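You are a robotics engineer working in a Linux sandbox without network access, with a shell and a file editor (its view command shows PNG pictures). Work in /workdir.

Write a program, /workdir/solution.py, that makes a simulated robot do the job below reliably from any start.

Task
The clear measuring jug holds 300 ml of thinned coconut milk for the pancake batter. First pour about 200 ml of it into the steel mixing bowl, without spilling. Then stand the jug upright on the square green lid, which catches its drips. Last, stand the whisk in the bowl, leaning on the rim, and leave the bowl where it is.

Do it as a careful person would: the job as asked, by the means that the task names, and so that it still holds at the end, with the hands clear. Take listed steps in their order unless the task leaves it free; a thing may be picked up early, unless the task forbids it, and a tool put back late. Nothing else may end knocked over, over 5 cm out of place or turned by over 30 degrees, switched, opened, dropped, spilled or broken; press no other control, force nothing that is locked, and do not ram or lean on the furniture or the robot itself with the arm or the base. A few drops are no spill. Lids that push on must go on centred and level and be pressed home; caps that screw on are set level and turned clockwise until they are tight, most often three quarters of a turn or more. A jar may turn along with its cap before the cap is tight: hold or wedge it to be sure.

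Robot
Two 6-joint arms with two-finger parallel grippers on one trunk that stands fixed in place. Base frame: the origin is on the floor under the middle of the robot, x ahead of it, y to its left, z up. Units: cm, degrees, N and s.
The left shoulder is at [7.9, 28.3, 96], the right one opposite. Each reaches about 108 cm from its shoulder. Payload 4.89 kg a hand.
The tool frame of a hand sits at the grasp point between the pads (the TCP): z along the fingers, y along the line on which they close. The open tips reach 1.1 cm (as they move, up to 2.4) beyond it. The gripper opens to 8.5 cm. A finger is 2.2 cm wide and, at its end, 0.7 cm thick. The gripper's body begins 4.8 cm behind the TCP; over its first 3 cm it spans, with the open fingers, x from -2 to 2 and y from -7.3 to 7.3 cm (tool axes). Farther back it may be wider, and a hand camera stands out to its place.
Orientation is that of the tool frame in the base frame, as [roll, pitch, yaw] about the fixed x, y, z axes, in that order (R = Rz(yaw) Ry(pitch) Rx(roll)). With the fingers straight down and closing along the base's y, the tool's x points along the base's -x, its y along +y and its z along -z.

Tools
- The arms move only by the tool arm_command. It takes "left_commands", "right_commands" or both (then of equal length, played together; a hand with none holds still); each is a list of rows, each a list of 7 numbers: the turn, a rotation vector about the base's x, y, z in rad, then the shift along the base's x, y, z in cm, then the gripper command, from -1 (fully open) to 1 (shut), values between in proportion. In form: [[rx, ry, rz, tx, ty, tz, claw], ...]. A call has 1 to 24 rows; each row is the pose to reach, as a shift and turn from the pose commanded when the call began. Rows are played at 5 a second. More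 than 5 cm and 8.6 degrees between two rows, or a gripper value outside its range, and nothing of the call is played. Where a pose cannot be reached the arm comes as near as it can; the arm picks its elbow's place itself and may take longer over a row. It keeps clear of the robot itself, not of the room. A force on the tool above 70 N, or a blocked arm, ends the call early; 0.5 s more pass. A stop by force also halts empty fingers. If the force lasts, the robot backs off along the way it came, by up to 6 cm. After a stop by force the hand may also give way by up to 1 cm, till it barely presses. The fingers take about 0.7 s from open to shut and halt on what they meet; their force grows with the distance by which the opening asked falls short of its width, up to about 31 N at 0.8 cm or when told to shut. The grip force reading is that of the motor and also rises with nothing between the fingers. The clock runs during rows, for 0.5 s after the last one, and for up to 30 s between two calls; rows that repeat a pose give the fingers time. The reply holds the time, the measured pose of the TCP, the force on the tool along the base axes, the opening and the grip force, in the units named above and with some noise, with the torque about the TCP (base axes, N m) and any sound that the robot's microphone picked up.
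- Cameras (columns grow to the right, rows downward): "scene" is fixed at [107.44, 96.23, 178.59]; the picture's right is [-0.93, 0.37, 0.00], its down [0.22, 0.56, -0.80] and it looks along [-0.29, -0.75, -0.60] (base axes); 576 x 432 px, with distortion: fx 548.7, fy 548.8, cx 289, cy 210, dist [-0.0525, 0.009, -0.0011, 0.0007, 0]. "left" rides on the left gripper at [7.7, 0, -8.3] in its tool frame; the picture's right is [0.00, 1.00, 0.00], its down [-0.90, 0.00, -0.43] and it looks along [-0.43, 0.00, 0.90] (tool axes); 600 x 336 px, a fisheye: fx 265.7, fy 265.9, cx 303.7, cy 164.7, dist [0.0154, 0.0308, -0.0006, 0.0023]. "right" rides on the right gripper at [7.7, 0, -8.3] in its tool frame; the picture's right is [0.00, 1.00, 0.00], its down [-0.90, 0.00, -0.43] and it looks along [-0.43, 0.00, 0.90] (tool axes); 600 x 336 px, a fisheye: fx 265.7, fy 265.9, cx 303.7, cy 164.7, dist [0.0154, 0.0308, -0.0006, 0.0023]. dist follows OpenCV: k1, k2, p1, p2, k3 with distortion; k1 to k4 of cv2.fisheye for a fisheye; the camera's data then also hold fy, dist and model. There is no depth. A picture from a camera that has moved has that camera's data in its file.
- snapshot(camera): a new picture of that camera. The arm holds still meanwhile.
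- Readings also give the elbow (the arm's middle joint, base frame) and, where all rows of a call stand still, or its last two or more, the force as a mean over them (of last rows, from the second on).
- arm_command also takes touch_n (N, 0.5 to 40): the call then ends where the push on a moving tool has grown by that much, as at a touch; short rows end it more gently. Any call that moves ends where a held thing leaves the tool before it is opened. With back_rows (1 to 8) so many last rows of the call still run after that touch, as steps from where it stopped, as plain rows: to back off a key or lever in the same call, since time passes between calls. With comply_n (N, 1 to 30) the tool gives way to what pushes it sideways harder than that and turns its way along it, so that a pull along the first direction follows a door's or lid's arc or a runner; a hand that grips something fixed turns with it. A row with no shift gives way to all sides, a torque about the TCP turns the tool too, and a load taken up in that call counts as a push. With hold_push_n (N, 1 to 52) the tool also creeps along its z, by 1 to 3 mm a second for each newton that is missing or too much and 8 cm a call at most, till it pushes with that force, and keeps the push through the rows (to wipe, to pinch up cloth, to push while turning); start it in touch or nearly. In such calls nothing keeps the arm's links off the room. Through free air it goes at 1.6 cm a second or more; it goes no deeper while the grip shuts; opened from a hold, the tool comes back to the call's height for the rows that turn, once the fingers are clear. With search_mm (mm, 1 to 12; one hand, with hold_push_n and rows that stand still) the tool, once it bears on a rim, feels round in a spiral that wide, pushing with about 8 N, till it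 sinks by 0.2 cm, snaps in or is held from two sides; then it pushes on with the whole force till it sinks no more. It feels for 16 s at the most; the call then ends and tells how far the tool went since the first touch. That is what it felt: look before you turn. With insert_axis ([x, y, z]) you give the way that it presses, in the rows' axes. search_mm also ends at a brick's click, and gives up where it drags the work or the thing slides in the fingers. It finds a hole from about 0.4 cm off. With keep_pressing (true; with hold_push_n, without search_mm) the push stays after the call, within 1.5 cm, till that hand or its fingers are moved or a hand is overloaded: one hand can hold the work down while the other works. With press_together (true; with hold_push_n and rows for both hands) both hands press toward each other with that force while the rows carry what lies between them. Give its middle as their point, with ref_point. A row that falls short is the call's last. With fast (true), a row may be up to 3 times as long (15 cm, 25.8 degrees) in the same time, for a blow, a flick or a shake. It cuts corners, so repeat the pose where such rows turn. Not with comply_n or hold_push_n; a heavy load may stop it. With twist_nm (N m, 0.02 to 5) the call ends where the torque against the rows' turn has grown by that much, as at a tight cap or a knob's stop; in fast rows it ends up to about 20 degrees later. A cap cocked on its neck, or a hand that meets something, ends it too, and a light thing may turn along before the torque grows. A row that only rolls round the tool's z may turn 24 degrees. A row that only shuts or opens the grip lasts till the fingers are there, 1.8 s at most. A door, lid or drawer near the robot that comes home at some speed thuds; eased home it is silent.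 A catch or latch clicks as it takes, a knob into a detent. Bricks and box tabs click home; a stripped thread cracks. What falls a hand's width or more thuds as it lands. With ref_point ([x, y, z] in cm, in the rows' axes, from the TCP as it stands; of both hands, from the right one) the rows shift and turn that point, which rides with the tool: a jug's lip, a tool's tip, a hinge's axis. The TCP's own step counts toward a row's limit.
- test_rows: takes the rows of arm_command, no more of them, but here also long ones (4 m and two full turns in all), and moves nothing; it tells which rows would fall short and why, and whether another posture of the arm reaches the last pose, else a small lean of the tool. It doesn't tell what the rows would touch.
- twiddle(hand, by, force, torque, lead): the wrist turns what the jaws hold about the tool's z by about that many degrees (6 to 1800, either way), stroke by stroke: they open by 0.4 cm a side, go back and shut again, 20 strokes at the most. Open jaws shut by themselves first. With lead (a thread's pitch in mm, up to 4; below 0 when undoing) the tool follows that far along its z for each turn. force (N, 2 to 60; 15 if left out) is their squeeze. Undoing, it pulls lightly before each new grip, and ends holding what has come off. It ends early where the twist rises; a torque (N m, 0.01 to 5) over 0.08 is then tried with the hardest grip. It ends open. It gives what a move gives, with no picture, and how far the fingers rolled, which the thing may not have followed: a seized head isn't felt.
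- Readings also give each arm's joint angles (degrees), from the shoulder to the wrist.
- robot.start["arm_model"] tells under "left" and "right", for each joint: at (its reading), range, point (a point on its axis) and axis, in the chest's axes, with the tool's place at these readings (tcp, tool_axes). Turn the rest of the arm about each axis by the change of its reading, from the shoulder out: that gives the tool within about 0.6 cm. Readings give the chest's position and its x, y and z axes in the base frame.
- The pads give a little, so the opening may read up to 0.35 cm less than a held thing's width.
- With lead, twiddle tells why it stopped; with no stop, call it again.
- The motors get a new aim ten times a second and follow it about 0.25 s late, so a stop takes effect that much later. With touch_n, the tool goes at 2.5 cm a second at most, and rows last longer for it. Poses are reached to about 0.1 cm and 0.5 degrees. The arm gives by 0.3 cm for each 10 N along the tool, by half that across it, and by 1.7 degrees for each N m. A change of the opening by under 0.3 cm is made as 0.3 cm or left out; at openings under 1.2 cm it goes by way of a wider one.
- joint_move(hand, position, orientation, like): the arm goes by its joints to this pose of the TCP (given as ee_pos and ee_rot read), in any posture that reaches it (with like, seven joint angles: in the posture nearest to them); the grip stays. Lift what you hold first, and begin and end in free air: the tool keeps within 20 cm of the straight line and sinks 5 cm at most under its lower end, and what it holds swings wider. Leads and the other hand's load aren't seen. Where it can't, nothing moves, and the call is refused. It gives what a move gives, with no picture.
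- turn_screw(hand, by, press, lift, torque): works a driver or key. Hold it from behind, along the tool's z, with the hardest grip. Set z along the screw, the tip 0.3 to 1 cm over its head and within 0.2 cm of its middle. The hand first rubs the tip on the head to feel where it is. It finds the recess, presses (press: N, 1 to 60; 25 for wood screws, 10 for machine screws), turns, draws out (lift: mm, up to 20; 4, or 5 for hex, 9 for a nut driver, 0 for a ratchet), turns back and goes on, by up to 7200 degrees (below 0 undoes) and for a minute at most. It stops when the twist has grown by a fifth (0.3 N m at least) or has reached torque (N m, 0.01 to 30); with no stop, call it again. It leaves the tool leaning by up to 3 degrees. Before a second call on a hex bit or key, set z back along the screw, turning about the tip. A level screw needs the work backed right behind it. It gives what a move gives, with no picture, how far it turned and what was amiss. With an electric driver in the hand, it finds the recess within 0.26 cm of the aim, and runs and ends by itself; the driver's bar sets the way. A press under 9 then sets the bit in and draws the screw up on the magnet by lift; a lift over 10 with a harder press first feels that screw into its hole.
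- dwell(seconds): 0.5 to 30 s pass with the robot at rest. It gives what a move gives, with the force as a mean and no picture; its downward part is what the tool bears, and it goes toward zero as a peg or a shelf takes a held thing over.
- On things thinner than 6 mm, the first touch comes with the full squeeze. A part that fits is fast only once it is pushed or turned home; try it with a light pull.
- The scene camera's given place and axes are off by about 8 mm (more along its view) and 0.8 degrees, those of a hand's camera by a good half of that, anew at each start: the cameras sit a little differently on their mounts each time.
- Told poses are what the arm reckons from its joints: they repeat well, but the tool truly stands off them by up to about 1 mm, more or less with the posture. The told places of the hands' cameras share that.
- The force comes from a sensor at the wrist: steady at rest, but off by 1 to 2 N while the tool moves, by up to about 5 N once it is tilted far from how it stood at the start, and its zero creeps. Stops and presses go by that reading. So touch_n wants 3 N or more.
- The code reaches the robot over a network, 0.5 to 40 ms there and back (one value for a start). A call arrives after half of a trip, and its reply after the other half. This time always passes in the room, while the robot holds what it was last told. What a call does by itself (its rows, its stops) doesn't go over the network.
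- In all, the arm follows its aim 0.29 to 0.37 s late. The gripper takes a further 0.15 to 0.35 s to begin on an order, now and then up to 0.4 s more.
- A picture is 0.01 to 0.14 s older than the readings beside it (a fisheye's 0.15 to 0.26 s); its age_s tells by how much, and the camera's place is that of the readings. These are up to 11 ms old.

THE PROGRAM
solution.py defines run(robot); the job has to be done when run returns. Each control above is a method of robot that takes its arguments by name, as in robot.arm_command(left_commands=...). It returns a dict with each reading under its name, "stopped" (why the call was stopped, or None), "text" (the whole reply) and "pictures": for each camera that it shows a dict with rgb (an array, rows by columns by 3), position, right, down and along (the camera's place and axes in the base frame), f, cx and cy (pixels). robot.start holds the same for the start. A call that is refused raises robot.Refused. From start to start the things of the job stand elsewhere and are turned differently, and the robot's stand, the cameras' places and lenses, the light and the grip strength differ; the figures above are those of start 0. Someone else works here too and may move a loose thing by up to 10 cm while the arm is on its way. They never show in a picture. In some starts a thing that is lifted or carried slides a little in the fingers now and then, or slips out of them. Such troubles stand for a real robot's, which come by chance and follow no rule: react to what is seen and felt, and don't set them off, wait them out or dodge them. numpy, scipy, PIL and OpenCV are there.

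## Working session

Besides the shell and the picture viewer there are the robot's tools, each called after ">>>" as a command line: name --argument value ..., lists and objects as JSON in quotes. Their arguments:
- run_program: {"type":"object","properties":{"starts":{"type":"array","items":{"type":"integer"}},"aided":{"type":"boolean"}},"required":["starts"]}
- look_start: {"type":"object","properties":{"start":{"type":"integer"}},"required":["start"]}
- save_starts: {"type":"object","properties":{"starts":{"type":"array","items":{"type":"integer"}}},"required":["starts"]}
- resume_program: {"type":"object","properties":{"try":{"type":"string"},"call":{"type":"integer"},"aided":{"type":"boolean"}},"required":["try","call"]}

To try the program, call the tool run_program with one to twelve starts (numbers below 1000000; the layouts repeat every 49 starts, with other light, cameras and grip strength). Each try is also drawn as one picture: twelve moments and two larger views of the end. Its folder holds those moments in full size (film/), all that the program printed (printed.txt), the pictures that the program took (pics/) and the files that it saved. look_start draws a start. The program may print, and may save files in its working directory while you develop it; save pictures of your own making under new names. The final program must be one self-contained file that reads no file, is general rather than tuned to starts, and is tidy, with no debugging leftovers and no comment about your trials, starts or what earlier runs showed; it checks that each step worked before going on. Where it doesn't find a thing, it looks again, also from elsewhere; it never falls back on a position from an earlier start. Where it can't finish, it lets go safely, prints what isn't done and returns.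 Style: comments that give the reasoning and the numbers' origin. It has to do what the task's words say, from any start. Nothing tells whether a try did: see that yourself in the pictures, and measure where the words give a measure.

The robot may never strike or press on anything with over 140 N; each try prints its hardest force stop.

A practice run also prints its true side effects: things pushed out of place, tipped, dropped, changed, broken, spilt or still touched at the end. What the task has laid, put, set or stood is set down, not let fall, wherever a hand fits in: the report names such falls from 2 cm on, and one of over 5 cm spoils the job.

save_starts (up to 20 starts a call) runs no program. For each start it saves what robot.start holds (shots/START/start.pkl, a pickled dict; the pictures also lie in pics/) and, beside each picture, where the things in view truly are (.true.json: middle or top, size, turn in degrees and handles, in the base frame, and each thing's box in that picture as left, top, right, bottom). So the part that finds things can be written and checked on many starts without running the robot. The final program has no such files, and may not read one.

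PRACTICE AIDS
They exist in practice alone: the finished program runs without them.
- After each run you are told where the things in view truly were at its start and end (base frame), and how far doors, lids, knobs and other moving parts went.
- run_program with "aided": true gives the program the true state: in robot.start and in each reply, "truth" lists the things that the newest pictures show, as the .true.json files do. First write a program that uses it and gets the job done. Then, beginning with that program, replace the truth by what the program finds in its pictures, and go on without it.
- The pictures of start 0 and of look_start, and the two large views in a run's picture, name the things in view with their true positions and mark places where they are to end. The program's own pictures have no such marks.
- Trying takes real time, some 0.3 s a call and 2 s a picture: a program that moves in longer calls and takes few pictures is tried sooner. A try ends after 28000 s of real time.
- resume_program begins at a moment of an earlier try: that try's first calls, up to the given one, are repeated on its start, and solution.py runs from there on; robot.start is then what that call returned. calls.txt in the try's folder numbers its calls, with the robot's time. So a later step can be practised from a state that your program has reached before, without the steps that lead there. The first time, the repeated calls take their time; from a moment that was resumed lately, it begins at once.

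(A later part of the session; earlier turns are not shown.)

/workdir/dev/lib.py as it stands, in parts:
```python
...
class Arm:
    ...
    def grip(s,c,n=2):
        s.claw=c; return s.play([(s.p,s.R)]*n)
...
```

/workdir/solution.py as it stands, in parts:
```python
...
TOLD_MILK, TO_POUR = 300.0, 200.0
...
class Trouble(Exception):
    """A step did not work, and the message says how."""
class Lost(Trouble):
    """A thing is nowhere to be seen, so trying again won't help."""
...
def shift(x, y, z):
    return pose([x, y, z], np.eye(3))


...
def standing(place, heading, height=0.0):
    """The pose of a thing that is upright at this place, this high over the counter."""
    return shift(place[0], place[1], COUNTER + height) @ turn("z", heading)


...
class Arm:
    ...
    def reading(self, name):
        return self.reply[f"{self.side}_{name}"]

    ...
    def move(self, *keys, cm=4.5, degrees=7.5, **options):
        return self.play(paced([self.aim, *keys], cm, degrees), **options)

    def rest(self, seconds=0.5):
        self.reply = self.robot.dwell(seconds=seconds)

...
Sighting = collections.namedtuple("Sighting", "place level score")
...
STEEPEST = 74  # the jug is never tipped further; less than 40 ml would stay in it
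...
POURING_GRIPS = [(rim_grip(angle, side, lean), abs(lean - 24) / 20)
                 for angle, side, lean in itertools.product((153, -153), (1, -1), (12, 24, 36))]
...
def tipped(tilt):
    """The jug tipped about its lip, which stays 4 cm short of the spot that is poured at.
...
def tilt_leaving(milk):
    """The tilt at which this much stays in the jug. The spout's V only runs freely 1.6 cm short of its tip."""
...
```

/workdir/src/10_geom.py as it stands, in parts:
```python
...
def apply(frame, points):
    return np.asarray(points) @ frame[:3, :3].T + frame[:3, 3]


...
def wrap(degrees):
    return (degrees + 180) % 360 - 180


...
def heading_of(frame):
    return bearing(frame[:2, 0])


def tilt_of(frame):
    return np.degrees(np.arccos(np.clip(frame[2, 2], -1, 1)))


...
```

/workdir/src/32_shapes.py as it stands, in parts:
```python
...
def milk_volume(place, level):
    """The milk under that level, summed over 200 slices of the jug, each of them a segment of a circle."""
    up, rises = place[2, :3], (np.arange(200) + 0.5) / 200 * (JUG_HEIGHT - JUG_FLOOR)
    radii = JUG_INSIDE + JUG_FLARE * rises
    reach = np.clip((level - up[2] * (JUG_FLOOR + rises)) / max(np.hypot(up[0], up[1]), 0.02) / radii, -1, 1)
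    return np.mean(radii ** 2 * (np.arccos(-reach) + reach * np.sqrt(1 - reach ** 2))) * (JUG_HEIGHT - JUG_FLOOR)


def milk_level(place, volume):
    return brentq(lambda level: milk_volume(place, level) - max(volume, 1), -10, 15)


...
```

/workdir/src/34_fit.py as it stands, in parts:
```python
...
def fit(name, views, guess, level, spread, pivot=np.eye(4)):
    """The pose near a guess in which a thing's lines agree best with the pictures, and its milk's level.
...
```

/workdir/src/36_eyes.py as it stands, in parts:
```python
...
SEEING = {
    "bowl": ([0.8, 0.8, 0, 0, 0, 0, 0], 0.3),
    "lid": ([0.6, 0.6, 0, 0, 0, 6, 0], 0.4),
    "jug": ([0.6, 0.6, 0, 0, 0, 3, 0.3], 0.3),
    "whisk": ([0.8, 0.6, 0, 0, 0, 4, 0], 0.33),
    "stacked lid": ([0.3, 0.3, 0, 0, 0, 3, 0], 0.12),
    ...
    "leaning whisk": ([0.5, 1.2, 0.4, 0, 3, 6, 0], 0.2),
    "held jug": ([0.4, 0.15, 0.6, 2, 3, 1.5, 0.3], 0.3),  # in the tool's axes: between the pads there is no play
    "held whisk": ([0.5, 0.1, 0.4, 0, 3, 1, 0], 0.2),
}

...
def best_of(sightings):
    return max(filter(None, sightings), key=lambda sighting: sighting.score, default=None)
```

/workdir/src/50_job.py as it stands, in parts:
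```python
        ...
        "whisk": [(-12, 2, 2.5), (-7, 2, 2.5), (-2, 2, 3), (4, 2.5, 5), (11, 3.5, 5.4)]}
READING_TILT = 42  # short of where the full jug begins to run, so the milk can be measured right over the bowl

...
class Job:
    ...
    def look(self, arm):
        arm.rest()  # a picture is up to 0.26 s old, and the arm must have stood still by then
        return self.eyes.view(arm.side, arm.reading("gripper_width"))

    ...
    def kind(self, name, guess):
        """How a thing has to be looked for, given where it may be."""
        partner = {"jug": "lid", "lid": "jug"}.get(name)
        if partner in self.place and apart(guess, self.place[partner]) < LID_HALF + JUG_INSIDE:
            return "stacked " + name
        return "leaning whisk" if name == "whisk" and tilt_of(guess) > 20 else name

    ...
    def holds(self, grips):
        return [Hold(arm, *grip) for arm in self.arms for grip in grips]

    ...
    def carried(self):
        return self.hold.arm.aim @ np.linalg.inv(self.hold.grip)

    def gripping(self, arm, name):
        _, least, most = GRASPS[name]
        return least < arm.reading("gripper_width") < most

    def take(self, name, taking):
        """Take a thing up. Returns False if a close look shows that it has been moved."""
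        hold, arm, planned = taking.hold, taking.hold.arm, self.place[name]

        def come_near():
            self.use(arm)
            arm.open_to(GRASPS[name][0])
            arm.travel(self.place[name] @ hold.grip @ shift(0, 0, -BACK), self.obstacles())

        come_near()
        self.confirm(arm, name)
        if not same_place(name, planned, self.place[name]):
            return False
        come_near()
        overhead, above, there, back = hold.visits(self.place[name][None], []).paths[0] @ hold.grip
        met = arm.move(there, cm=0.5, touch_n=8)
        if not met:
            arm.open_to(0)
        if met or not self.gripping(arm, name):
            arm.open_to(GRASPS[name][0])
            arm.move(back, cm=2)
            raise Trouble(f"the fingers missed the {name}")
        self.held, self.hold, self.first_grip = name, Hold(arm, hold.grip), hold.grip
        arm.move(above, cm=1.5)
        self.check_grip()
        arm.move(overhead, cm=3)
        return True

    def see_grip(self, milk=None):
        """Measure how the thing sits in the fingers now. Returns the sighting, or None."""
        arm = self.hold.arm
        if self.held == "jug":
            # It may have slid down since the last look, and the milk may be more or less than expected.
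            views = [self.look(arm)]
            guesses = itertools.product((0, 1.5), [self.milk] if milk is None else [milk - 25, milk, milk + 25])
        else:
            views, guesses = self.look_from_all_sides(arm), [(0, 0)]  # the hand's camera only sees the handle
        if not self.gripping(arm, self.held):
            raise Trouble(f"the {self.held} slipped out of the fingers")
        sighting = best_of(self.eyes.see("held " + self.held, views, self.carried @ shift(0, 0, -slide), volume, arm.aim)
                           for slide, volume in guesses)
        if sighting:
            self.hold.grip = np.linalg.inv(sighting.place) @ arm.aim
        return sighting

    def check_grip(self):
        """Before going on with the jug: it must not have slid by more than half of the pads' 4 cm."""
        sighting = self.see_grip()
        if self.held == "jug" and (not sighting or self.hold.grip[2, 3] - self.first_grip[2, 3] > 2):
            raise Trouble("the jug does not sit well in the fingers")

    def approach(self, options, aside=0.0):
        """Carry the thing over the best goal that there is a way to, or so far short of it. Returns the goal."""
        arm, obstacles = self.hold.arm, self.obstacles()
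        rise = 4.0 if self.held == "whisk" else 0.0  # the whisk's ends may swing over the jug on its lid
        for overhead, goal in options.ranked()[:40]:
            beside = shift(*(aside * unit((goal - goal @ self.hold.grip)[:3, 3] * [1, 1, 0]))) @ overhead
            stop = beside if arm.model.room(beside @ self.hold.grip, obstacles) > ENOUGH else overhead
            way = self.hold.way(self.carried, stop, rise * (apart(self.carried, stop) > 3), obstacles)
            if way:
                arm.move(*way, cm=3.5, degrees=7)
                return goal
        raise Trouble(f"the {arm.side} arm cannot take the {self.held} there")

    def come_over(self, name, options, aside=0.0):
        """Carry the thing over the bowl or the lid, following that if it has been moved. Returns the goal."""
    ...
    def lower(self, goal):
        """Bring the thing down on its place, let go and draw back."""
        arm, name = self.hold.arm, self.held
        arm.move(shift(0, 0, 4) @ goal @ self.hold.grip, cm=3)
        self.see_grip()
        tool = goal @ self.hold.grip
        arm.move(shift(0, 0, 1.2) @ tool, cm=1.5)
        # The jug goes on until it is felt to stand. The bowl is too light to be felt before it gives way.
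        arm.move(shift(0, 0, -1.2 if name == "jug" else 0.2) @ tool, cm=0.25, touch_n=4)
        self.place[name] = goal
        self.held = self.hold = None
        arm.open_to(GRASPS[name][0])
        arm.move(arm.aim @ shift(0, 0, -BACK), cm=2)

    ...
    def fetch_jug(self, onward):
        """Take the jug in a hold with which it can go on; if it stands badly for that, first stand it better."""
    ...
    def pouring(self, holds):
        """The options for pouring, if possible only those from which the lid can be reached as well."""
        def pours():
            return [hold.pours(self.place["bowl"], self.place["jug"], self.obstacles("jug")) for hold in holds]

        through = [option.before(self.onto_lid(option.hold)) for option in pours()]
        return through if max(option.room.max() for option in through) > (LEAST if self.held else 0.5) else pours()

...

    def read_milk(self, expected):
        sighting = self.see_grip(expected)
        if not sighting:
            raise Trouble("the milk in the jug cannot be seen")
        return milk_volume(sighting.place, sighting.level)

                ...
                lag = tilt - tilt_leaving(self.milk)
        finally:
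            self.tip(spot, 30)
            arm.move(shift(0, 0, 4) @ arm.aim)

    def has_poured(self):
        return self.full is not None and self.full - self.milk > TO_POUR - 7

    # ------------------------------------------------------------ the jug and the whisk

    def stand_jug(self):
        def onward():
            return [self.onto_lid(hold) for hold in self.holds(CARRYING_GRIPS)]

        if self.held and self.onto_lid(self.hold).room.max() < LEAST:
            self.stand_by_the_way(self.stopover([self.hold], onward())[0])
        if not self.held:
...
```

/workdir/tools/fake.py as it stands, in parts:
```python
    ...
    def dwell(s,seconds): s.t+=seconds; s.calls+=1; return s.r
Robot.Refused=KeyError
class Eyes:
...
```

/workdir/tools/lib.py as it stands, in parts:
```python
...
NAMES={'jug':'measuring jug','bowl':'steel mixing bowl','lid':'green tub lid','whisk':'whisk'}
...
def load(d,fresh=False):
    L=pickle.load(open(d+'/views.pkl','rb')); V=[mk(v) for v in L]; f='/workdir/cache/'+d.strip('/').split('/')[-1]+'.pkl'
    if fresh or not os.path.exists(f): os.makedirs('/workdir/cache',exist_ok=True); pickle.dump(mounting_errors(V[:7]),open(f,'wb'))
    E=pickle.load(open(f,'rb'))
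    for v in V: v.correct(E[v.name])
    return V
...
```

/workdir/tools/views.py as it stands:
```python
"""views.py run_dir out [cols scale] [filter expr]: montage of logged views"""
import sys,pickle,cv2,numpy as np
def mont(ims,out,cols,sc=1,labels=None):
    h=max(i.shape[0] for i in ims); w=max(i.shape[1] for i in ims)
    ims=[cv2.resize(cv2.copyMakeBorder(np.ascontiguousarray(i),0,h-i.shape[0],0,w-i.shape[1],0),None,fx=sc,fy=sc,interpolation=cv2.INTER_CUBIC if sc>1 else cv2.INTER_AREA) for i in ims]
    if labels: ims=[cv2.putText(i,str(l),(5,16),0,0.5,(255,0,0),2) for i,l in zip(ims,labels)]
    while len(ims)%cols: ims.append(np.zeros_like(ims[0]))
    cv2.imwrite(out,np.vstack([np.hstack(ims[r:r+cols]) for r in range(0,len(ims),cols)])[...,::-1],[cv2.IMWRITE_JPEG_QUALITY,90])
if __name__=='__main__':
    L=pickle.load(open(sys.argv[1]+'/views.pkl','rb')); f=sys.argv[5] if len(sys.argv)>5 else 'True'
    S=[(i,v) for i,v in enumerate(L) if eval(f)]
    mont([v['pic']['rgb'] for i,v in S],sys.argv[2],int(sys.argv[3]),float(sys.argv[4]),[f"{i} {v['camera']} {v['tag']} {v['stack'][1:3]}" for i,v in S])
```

```bash
cd /workdir; cat > /tmp/d.py <<'E'
exec(open('/workdir/tools/lib.py').read())
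for d in sorted(glob.glob('runs/02[01]_*'))[int(sys.argv[1])::2]:
    V=load(d); S=pickle.load(open(d+'/sees.pkl','rb')); o=d[-2:]; seen=set()
    for s in S:
        if s['kind'] not in ('jug','stacked jug'): continue
        vs=[V[i] for i in s['views']]
        f=fit('jug',vs,s['guess'],milk_level(s['guess'],s['milk']),SEEING[s['kind']][0])
        t=vs[-1].log['truth'][NAMES['jug']]
        e=lambda P:f"{np.linalg.norm((apply(P,[-.63,0,6.25])-t['centre'])[:2]):.2f} h{wrap(heading_of(P)-t['yaw']-181):+.0f}"
        if (s['views'][0]) in seen and abs(wrap(heading_of(f.place)-t['yaw']-181))<8: continue
        seen.add(s['views'][0])
        print(d[-2:],s['kind'],len(vs),f"old {s['fit'][2]:.2f} {e(s['fit'][0])} {milk_volume(*s['fit'][:2]):.0f} | new {f.score:.2f} {e(f.place)} {milk_volume(f.place,f.level):.0f}",f"t{tilt_of(f.place):.1f}/{t['tilt']}" if 'sta' in s['kind'] else '')
E
export OMP_NUM_THREADS=1; python3 /tmp/d.py 0 > /tmp/o1 & python3 /tmp/d.py 1 > /tmp/o2; wait; cat /tmp/o1 /tmp/o2 | sort -k2,3 -s
```

```text
34 jug 3 old 0.55 0.15 h-2 297 | new 0.54 0.15 h-2 301 
50 jug 3 old 0.57 0.21 h+6 290 | new 0.57 0.21 h+6 292 
61 jug 3 old 0.50 0.17 h+1 297 | new 0.50 0.16 h+1 299 
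61 jug 3 old 0.41 0.10 h+2 304 | new 0.42 0.08 h+2 306 
61 jug 3 old 0.46 0.21 h+1 299 | new 0.47 0.23 h+0 303 
66 jug 3 old 0.47 0.31 h+0 288 | new 0.47 0.30 h+0 291 
66 jug 3 old 0.42 0.27 h+0 297 | new 0.42 0.25 h+0 299 
66 jug 3 old 0.43 1.04 h-82 298 | new 0.43 1.01 h-82 300 
66 jug 3 old 0.50 0.34 h+2 292 | new 0.49 0.33 h+2 293 
76 jug 3 old 0.34 0.26 h+3 284 | new 0.35 0.15 h-0 293 
76 jug 3 old 0.33 0.70 h-72 286 | new 0.35 0.69 h-72 290 
76 jug 3 old 0.47 0.18 h+2 299 | new 0.50 0.16 h+2 301 
76 jug 3 old 0.47 0.07 h+2 301 | new 0.48 0.07 h+2 302 
76 jug 3 old 0.50 1.06 h+106 301 | new 0.52 1.06 h+106 303 
84 jug 3 old 0.42 0.10 h+2 293 | new 0.43 0.08 h+2 292 
84 jug 3 old 0.43 0.79 h+80 294 | new 0.44 0.80 h+80 292 
84 jug 3 old 0.41 0.06 h-1 292 | new 0.42 0.06 h-1 294 
84 jug 3 old 0.38 0.72 h-72 293 | new 0.39 0.73 h-72 294 
84 jug 3 old 0.42 0.18 h-2 291 | new 0.43 0.20 h-2 294 
90 jug 3 old 0.49 0.05 h-2 297 | new 0.50 0.05 h-2 301 
43 jug 3 old 0.40 0.16 h+4 315 | new 0.39 0.17 h+4 313 
43 jug 3 old 0.49 0.18 h-2 324 | new 0.47 0.17 h-2 325 
43 jug 3 old 0.54 0.20 h-1 301 | new 0.52 0.19 h-2 303 
55 jug 3 old 0.41 0.22 h-3 292 | new 0.42 0.22 h-3 294 
55 jug 3 old 0.50 0.30 h-2 291 | new 0.50 0.28 h-2 292 
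55 jug 3 old 0.44 0.14 h-2 300 | new 0.45 0.14 h-2 300 
62 jug 3 old 0.53 0.05 h+0 300 | new 0.54 0.06 h+0 302 
62 jug 3 old 0.54 0.01 h+5 290 | new 0.54 0.01 h+5 294 
62 jug 3 old 0.53 0.11 h+1 304 | new 0.53 0.14 h+0 307 
62 jug 3 old 0.51 1.20 h+134 305 | new 0.51 1.21 h+135 308 
71 jug 3 old 0.46 0.17 h-2 295 | new 0.48 0.17 h-2 299 
71 jug 3 old 0.44 1.12 h+169 292 | new 0.46 1.14 h+169 299 
71 jug 3 old 0.49 0.11 h-3 294 | new 0.50 0.11 h-3 297 
71 jug 3 old 0.48 1.17 h-174 293 | new 0.49 1.18 h-174 296 
71 jug 3 old 0.43 0.09 h-3 308 | new 0.44 0.11 h-3 312 
71 jug 3 old 0.43 1.12 h+108 310 | new 0.44 1.12 h+108 312 
80 jug 3 old 0.47 0.09 h+2 304 | new 0.47 0.08 h+2 305 
80 jug 3 old 0.48 1.15 h-161 303 | new 0.49 1.15 h-162 304 
80 jug 3 old 0.43 0.03 h+0 305 | new 0.44 0.01 h+0 307 
80 jug 3 old 0.46 1.14 h+130 304 | new 0.47 1.13 h+130 306 
80 jug 3 old 0.41 0.11 h-3 306 | new 0.42 0.12 h-3 309 
87 jug 3 old 0.50 0.13 h-3 299 | new 0.52 0.12 h-3 302 
87 jug 3 old 0.49 0.54 h+44 301 | new 0.50 0.53 h+44 304 
87 jug 3 old 0.53 0.16 h-1 289 | new 0.54 0.15 h-0 291 
87 jug 3 old 0.48 0.04 h+1 293 | new 0.49 0.03 h+1 295 
97 jug 3 old 0.53 0.08 h-1 306 | new 0.55 0.09 h-1 306 
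97 jug 3 old 0.52 0.17 h-3 313 | new 0.53 0.14 h-3 309 
34 jug 7 old 0.61 0.11 h+0 296 | new 0.60 0.09 h+1 300 
50 jug 7 old 0.55 0.10 h+2 302 | new 0.55 0.09 h+2 306 
61 jug 7 old 0.54 0.21 h+2 301 | new 0.55 0.17 h+2 306 
66 jug 7 old 0.56 0.49 h+0 300 | new 0.56 0.50 h+0 302 
76 jug 7 old 0.45 0.31 h+2 298 | new 0.45 0.29 h+2 299 
84 jug 7 old 0.51 0.18 h+4 296 | new 0.52 0.19 h+4 296 
90 jug 7 old 0.57 0.30 h-0 301 | new 0.56 0.30 h-0 301 
43 jug 7 old 0.58 0.61 h+1 305 | new 0.55 0.63 h+1 308 
55 jug 7 old 0.57 0.29 h+4 297 | new 0.58 0.11 h+1 305 
62 jug 7 old 0.51 0.16 h+1 310 | new 0.52 0.18 h+1 310 
71 jug 7 old 0.53 0.02 h+2 310 | new 0.54 0.04 h+2 312 
80 jug 7 old 0.51 0.22 h+3 306 | new 0.52 0.20 h+3 308 
87 jug 7 old 0.58 0.10 h+2 301 | new 0.58 0.08 h+2 304 
97 jug 7 old 0.57 0.20 h+0 301 | new 0.58 0.20 h+0 302 
97 jug 7 old 0.56 0.17 h-0 298 | new 0.57 0.17 h-0 300 
34 stacked jug 3 old 0.63 0.19 h-2 82 | new 0.60 0.20 h-2 87 t1.3/0
50 stacked jug 3 old 0.59 0.11 h-1 73 | new 0.58 0.11 h-1 75 t2.9/2
50 stacked jug 7 old 0.64 0.13 h-0 82 | new 0.62 0.14 h-0 85 t3.4/2
61 stacked jug 3 old 0.55 0.29 h+1 88 | new 0.55 0.28 h+1 91 t1.6/0
66 stacked jug 3 old 0.57 0.45 h-1 91 | new 0.55 0.43 h-1 97 t1.9/1
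76 stacked jug 3 old 0.53 0.29 h-3 101 | new 0.53 0.31 h-3 103 t2.0/0
76 stacked jug 7 old 0.60 0.17 h+0 91 | new 0.61 0.17 h+0 93 t1.7/0
84 stacked jug 3 old 0.55 0.36 h-4 82 | new 0.54 0.37 h-4 85 t2.0/0
84 stacked jug 7 old 0.60 0.13 h-0 97 | new 0.59 0.13 h-0 100 t1.2/0
90 stacked jug 3 old 0.51 0.09 h+2 82 | new 0.50 0.10 h+1 86 t1.7/0
43 stacked jug 3 old 0.55 0.16 h-4 114 | new 0.53 0.18 h-4 114 t1.4/2
43 stacked jug 7 old 0.63 0.94 h-93 107 | new 0.56 0.93 h-93 108 t3.2/2
55 stacked jug 3 old 0.51 0.14 h-3 97 | new 0.52 0.18 h-3 95 t3.5/3
55 stacked jug 7 old 0.57 0.25 h+1 94 | new 0.57 0.24 h+1 97 t3.8/3
62 stacked jug 3 old 0.55 0.29 h-4 91 | new 0.53 0.29 h-4 97 t1.1/0
62 stacked jug 7 old 0.62 0.08 h+1 88 | new 0.61 0.07 h+1 91 t1.4/0
71 stacked jug 3 old 0.55 0.28 h-0 88 | new 0.55 0.28 h-0 91 t1.3/0
80 stacked jug 3 old 0.53 0.17 h-3 98 | new 0.52 0.15 h-3 99 t2.0/0
87 stacked jug 3 old 0.52 0.14 h+2 80 | new 0.52 0.15 h+2 86 t1.9/0
97 stacked jug 3 old 0.46 0.19 h-4 86 | new 0.45 0.19 h-4 87 t3.5/4
```

```bash
cd /workdir; cp -r src /tmp/src_021; python3 - <<'E'
def sub(p,a,b):
    s=open(p).read(); assert s.count(a)==1,(p,a,s.count(a)); open(p,'w').write(s.replace(a,b))
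p='src/36_eyes.py'
sub(p,'''    "jug": ([0.6, 0.6, 0, 0, 0, 3, 0.3], 0.3),''','''    "jug": ([0.6, 0.6, 0, 0, 0, 2, 0.3], 0.3),''')
sub(p,'''    "held jug": ([0.4, 0.15, 0.6, 2, 3, 1.5, 0.3], 0.3),  # in the tool's axes: between the pads there is no play
    "held whisk": ([0.5, 0.1, 0.4, 0, 3, 1, 0], 0.2),
''','''    "held jug": ([0.4, 0.15, 0.6, 2, 3, 1.5, 0.1], 0.3),  # in the tool's axes: between the pads there is no play
    "tipped jug": ([0.4, 0.15, 0.6, 2, 3, 1.5, 0.3], 0.3),
''')
p='src/50_job.py'
s=open(p).read()
a=s.index('    def see_grip'); b=s.index('    def approach')
s=s[:a]+'''    def feel_grip(self):
        self.hold.arm.rest()
        if not self.gripping(self.hold.arm, self.held):
            raise Trouble(f"the {self.held} slipped out of the fingers")

    def see_grip(self, kind, volumes):
        """Measure how the jug sits in the fingers now; it may have slid down. Returns the sighting, or None."""
        arm = self.hold.arm
        self.feel_grip()
        views = [self.look(arm)]
        sighting = best_of(self.eyes.see(kind, views, self.carried @ shift(0, 0, -slide), volume, arm.aim)
                           for slide in (0, 1.5) for volume in volumes)
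        if sighting:
            self.hold.grip = np.linalg.inv(sighting.place) @ arm.aim
        return sighting

    def check_grip(self):
        """Whether the thing sits well in the fingers.

        Of the whisk the hand's camera only sees the handle. It may droop, but what it is set on turns it back.
        """
        if self.held == "whisk":
            self.feel_grip()
            return True
        return self.see_grip("held jug", [self.milk]) is not None and not self.jug_has_slid()

    def jug_has_slid(self):
        """By more than half of the pads' 4 cm."""
        return self.hold.grip[2, 3] - self.first_grip[2, 3] > 2

'''+s[b:]
open(p,'w').write(s)
sub(p,'''        self.check_grip()
        arm.move(overhead''','''        if not self.check_grip():
            raise Trouble(f"the {name} does not sit well in the fingers")
        arm.move(overhead''')
sub(p,'''        self.see_grip()
        tool''','''        self.check_grip()
        tool''')
sub(p,'''-1.2 if name == "jug" else 0.2)''','''-1.2 if name == "jug" else 0.3)''')
s=open(p).read()
a=s.index('    def read_milk'); b=s.index('    # ------------------------------------------------------------ the jug and the whisk')
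s=s[:a]+'''    def read_milk(self, spot, expected):
        """Measure what is in the jug. Tipped, it shows that best: the surface's edges move a millimetre for 3 ml.

        If the milk doesn't stand out clearly, another tilt puts something else behind it.
        """
        sightings = []
        for tilt in READING_TILTS:
            self.tip(spot, tilt)
            sightings.append(self.see_grip("tipped jug", [expected - 25, expected, expected + 25]))
            best = best_of(sightings)
            if best and best.score > 0.42:
                break
        if not best:
            raise Trouble("the milk in the jug cannot be seen")
        return milk_volume(best.place, best.level)

    def pour(self):
        """Pour in portions, measuring what is left after each, since what is too much can't be taken back."""
        self.fetch_jug(lambda: self.pouring(self.holds(POURING_GRIPS)))
        spot = self.come_over("bowl", lambda: self.pouring([self.hold])[0])
        arm = self.hold.arm
        arm.move(spot @ tipped(30) @ self.hold.grip, cm=2)
        try:
            milk = self.read_milk(spot, self.milk)
            if self.milk < self.full:  # after an interruption
                self.milk = milk
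            keep, lag = self.full - TO_POUR, 0.0  # lag: how much further than reckoned the jug has to be tipped
            for _ in range(8):
                if self.has_poured():
                    return
                if self.jug_has_slid():
                    raise Trouble("the jug is sliding out of the fingers")
                # A degree of tilt is 13 ml, and the tilt may be off by 4 degrees at first and by 1 later:
                # so 70 ml are held back, then about 20, then nothing.
                aim = keep + max(0.4 * (self.milk - keep) - 10, 0)
                tilt = min(tilt_leaving(aim) + lag, STEEPEST)
                self.tip(spot, min(tilt_leaving(self.milk) + lag, tilt) - 5)
                self.milk = aim
                self.tip(spot, tilt, degrees=0.7)
                arm.rest(4)  # until the stream has thinned to a trickle
                tool = arm.aim
                self.milk = self.read_milk(spot, aim)
                # The new look at the grip may tell another tilt for that pour; the lower one errs toward too little.
                lag = min(tilt, tilt_of(tool @ np.linalg.inv(self.hold.grip))) - tilt_leaving(self.milk)
        finally:
            self.tip(spot, 30)
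            arm.move(shift(0, 0, 4) @ arm.aim)

    def has_poured(self):
        """To within the 5 ml to which the milk can be read."""
        return self.full is not None and self.full - self.milk > TO_POUR - 5

'''+s[b:]
s=s.replace('''READING_TILT = 42  # short of where the full jug begins to run, so the milk can be measured right over the bowl''','''READING_TILTS = (42, 36, 30)  # short of where the full jug begins to run, so it can be read right over the bowl''')
open(p,'w').write(s)
E
cat > dev/log.py <<'E'


# ---- development logging (not part of the final program)
import pickle, inspect, time
NAMES={'jug':'measuring jug','bowl':'steel mixing bowl','lid':'green tub lid','whisk':'whisk'}
np.set_printoptions(precision=2,suppress=True,linewidth=200)
LOG=[]; KNOWN={}; SEES=[]; LINES=[]
_print=print
def note(*a): LINES.append(' '.join(map(str,a)))
def print(*a): note(*a); _print(*a)
class Spy:
    def __init__(s,robot): s.r=robot; s.start=robot.start; s.Refused=robot.Refused; s.last=robot.start; s.n=0
    def __getattr__(s,k):
        def call(**kw):
            s.last=r=getattr(s.r,k)(**kw); s.n+=1
            if r['stopped']: note('   stop',s.n,r['stopped'][:70],r['left_wrist_force'],r['right_wrist_force'])
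            if k=='snapshot' and 'truth' in r:
                t=r['truth']; t=t['things'] if isinstance(t,dict) else t
                for x in t:
                    if x['name'] in KNOWN and np.linalg.norm(np.subtract(x['centre'],KNOWN[x['name']]['centre']))>.4 and x['name'] not in (NAMES['jug'],NAMES['whisk']): print('   MOVED',x['name'],KNOWN[x['name']]['centre'],x['centre'])
                    KNOWN[x['name']]=x
            return r
        return call
_view=Eyes.view
def view(s,camera,opening=None):
    v=_view(s,camera,opening); v.i=len(LOG)
    LOG.append(dict(camera=camera,pic=v.picture,opening=opening,truth=dict(KNOWN),tag='',call=s.robot.n,stack=[f.function for f in inspect.stack(0)[1:7]])); return v
Eyes.view=view
def off(name,P):
    if NAMES[name] not in KNOWN: return f'{P[:3,3]} h{heading_of(P):.0f} t{tilt_of(P):.1f}'
    t=KNOWN[NAMES[name]]; c=apply(P,{'jug':[-.63,0,6.25],'whisk':[0,0,2.7],'bowl':[0,0,5.7],'lid':[0,0,.55]}[name]); a=wrap(heading_of(P)-t['yaw']-181*(name=='jug'))
    a=0 if name=='bowl' else (a+45)%90-45 if name=='lid' else a
    return f"err {c-t['centre']} h{a:+.0f} tilt {tilt_of(P):.1f}/{t['tilt']}"
_see=Eyes.see; _fit=fit
def fit(*a):
    global LASTFIT; LASTFIT=_fit(*a); return LASTFIT
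def see(s,kind,views,guess,milk,tool=None):
    r=_see(s,kind,views,guess,milk,tool); f=LASTFIT; n=kind.split()[-1]
    SEES.append(dict(kind=kind,views=[v.i for v in views],guess=guess,milk=milk,tool=tool,fit=tuple(f),call=s.robot.n))
    if tool is None: note(f"  {s.robot.n} see {kind} v{views[0].i}+{len(views)} {f.score:.2f}{'' if r else ' NO'} {off(n,f.place)}"+(f' {milk_volume(f.place,f.level):.0f}ml' if n=='jug' else ''))
    return r
Eyes.see=see
_grip=Job.see_grip
def see_grip(s,kind,volumes):
    k=len(SEES); before=s.carried; r=_grip(s,kind,volumes)
    f=max((Sighting(*x['fit']) for x in SEES[k:]),key=lambda f:f.score)
    note(f"  {s.eyes.robot.n} {kind} v{SEES[-1]['views'][0]} {f.score:.2f} {off('jug',f.place)} was {tilt_of(before):.1f} slid {s.hold.grip[2,3]-s.first_grip[2,3]:.1f} w{s.hold.arm.reading('gripper_width')} {milk_volume(f.place,f.level):.0f}ml exp {np.median(volumes):.0f} F {s.hold.arm.reading('wrist_force')}")
    return r
Job.see_grip=see_grip
_tip=Job.tip
def tip(s,spot,tilt,degrees=4.):
    if degrees<1: note(f'  pour at {tilt:.1f}')
    return _tip(s,spot,tilt,degrees)
Job.tip=tip
_init=Job.__init__
def init(s,robot):
    global JOB; JOB=s; _init(s,robot)
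Job.__init__=init
_run=run
def run(robot):
    spy=Spy(robot); t0=time.process_time()
    try: _run(spy)
    finally:
        print('time',spy.last['time'],'cpu',round(time.process_time()-t0),'calls',spy.n); pickle.dump(LOG,open('views.pkl','wb')); pickle.dump(SEES,open('sees.pkl','wb')); open('log.txt','w').write('\n'.join(LINES)+'\n')
E
cat > dev/dump.py <<'E'

# after the pour, empty the jug on the counter: the report's spill then tells what was left
_pour=Job.pour
def pour(s):
    _pour(s); arm=s.hold.arm; print('LEFT BY READING',round(s.milk,1),'full',round(s.full))
    spot=s.carried@np.linalg.inv(tipped(30)); spot=standing(spot[:2,3],heading_of(spot))@shift(-19,0,2)
    arm.move(spot@tipped(30)@s.hold.grip,cm=3)
    arm.move(*[spot@tipped(t)@s.hold.grip for t in (50,70,85,97)],degrees=3); arm.rest(8); s.look(arm)
    arm.move(*[spot@tipped(t)@s.hold.grip for t in (60,30)])
    raise Lost('dumped')
Job.pour=pour
Job.withdraw=lambda s:None
E
sed -i 's/^Robot.Refused=KeyError/Robot.Refused=KeyError; facing=lambda v,s:s.place/; s/if kind==.held jug.: milk=job.milk/if tool is not None: milk=job.milk/' tools/fake.py
python3 tools/fake.py 0 0 1 2 3 4; cat src/*.py dev/log.py dev/dump.py > solution.py
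```

```text
 1 146s 88 room 1.6 cpu 2.0 | jug L 4.0 q6 87 ->q6 -167 32cm 76 | whisk L 3.6 q6 116 ->q6 3 36cm -67
 2 177s 110 room 2.5 cpu 4.2 | jug R 4.7 q6 -124 ->q6 23 16cm -154 | jug L 4.9 q6 -145 ->q6 -158 27cm -30 | whisk L 4.5 q6 -78 ->q6 -84 29cm 20
 3 140s 87 room 1.5 cpu 1.9 | jug L 3.0 q6 85 ->q6 -159 22cm 100 | whisk L 5.1 q6 -90 ->q6 -50 36cm 45
 4 137s 86 room 3.6 cpu 1.8 | jug L 4.4 q6 96 ->q6 117 39cm -6 | whisk L 4.5 q6 -87 ->q6 -80 32cm 37
```

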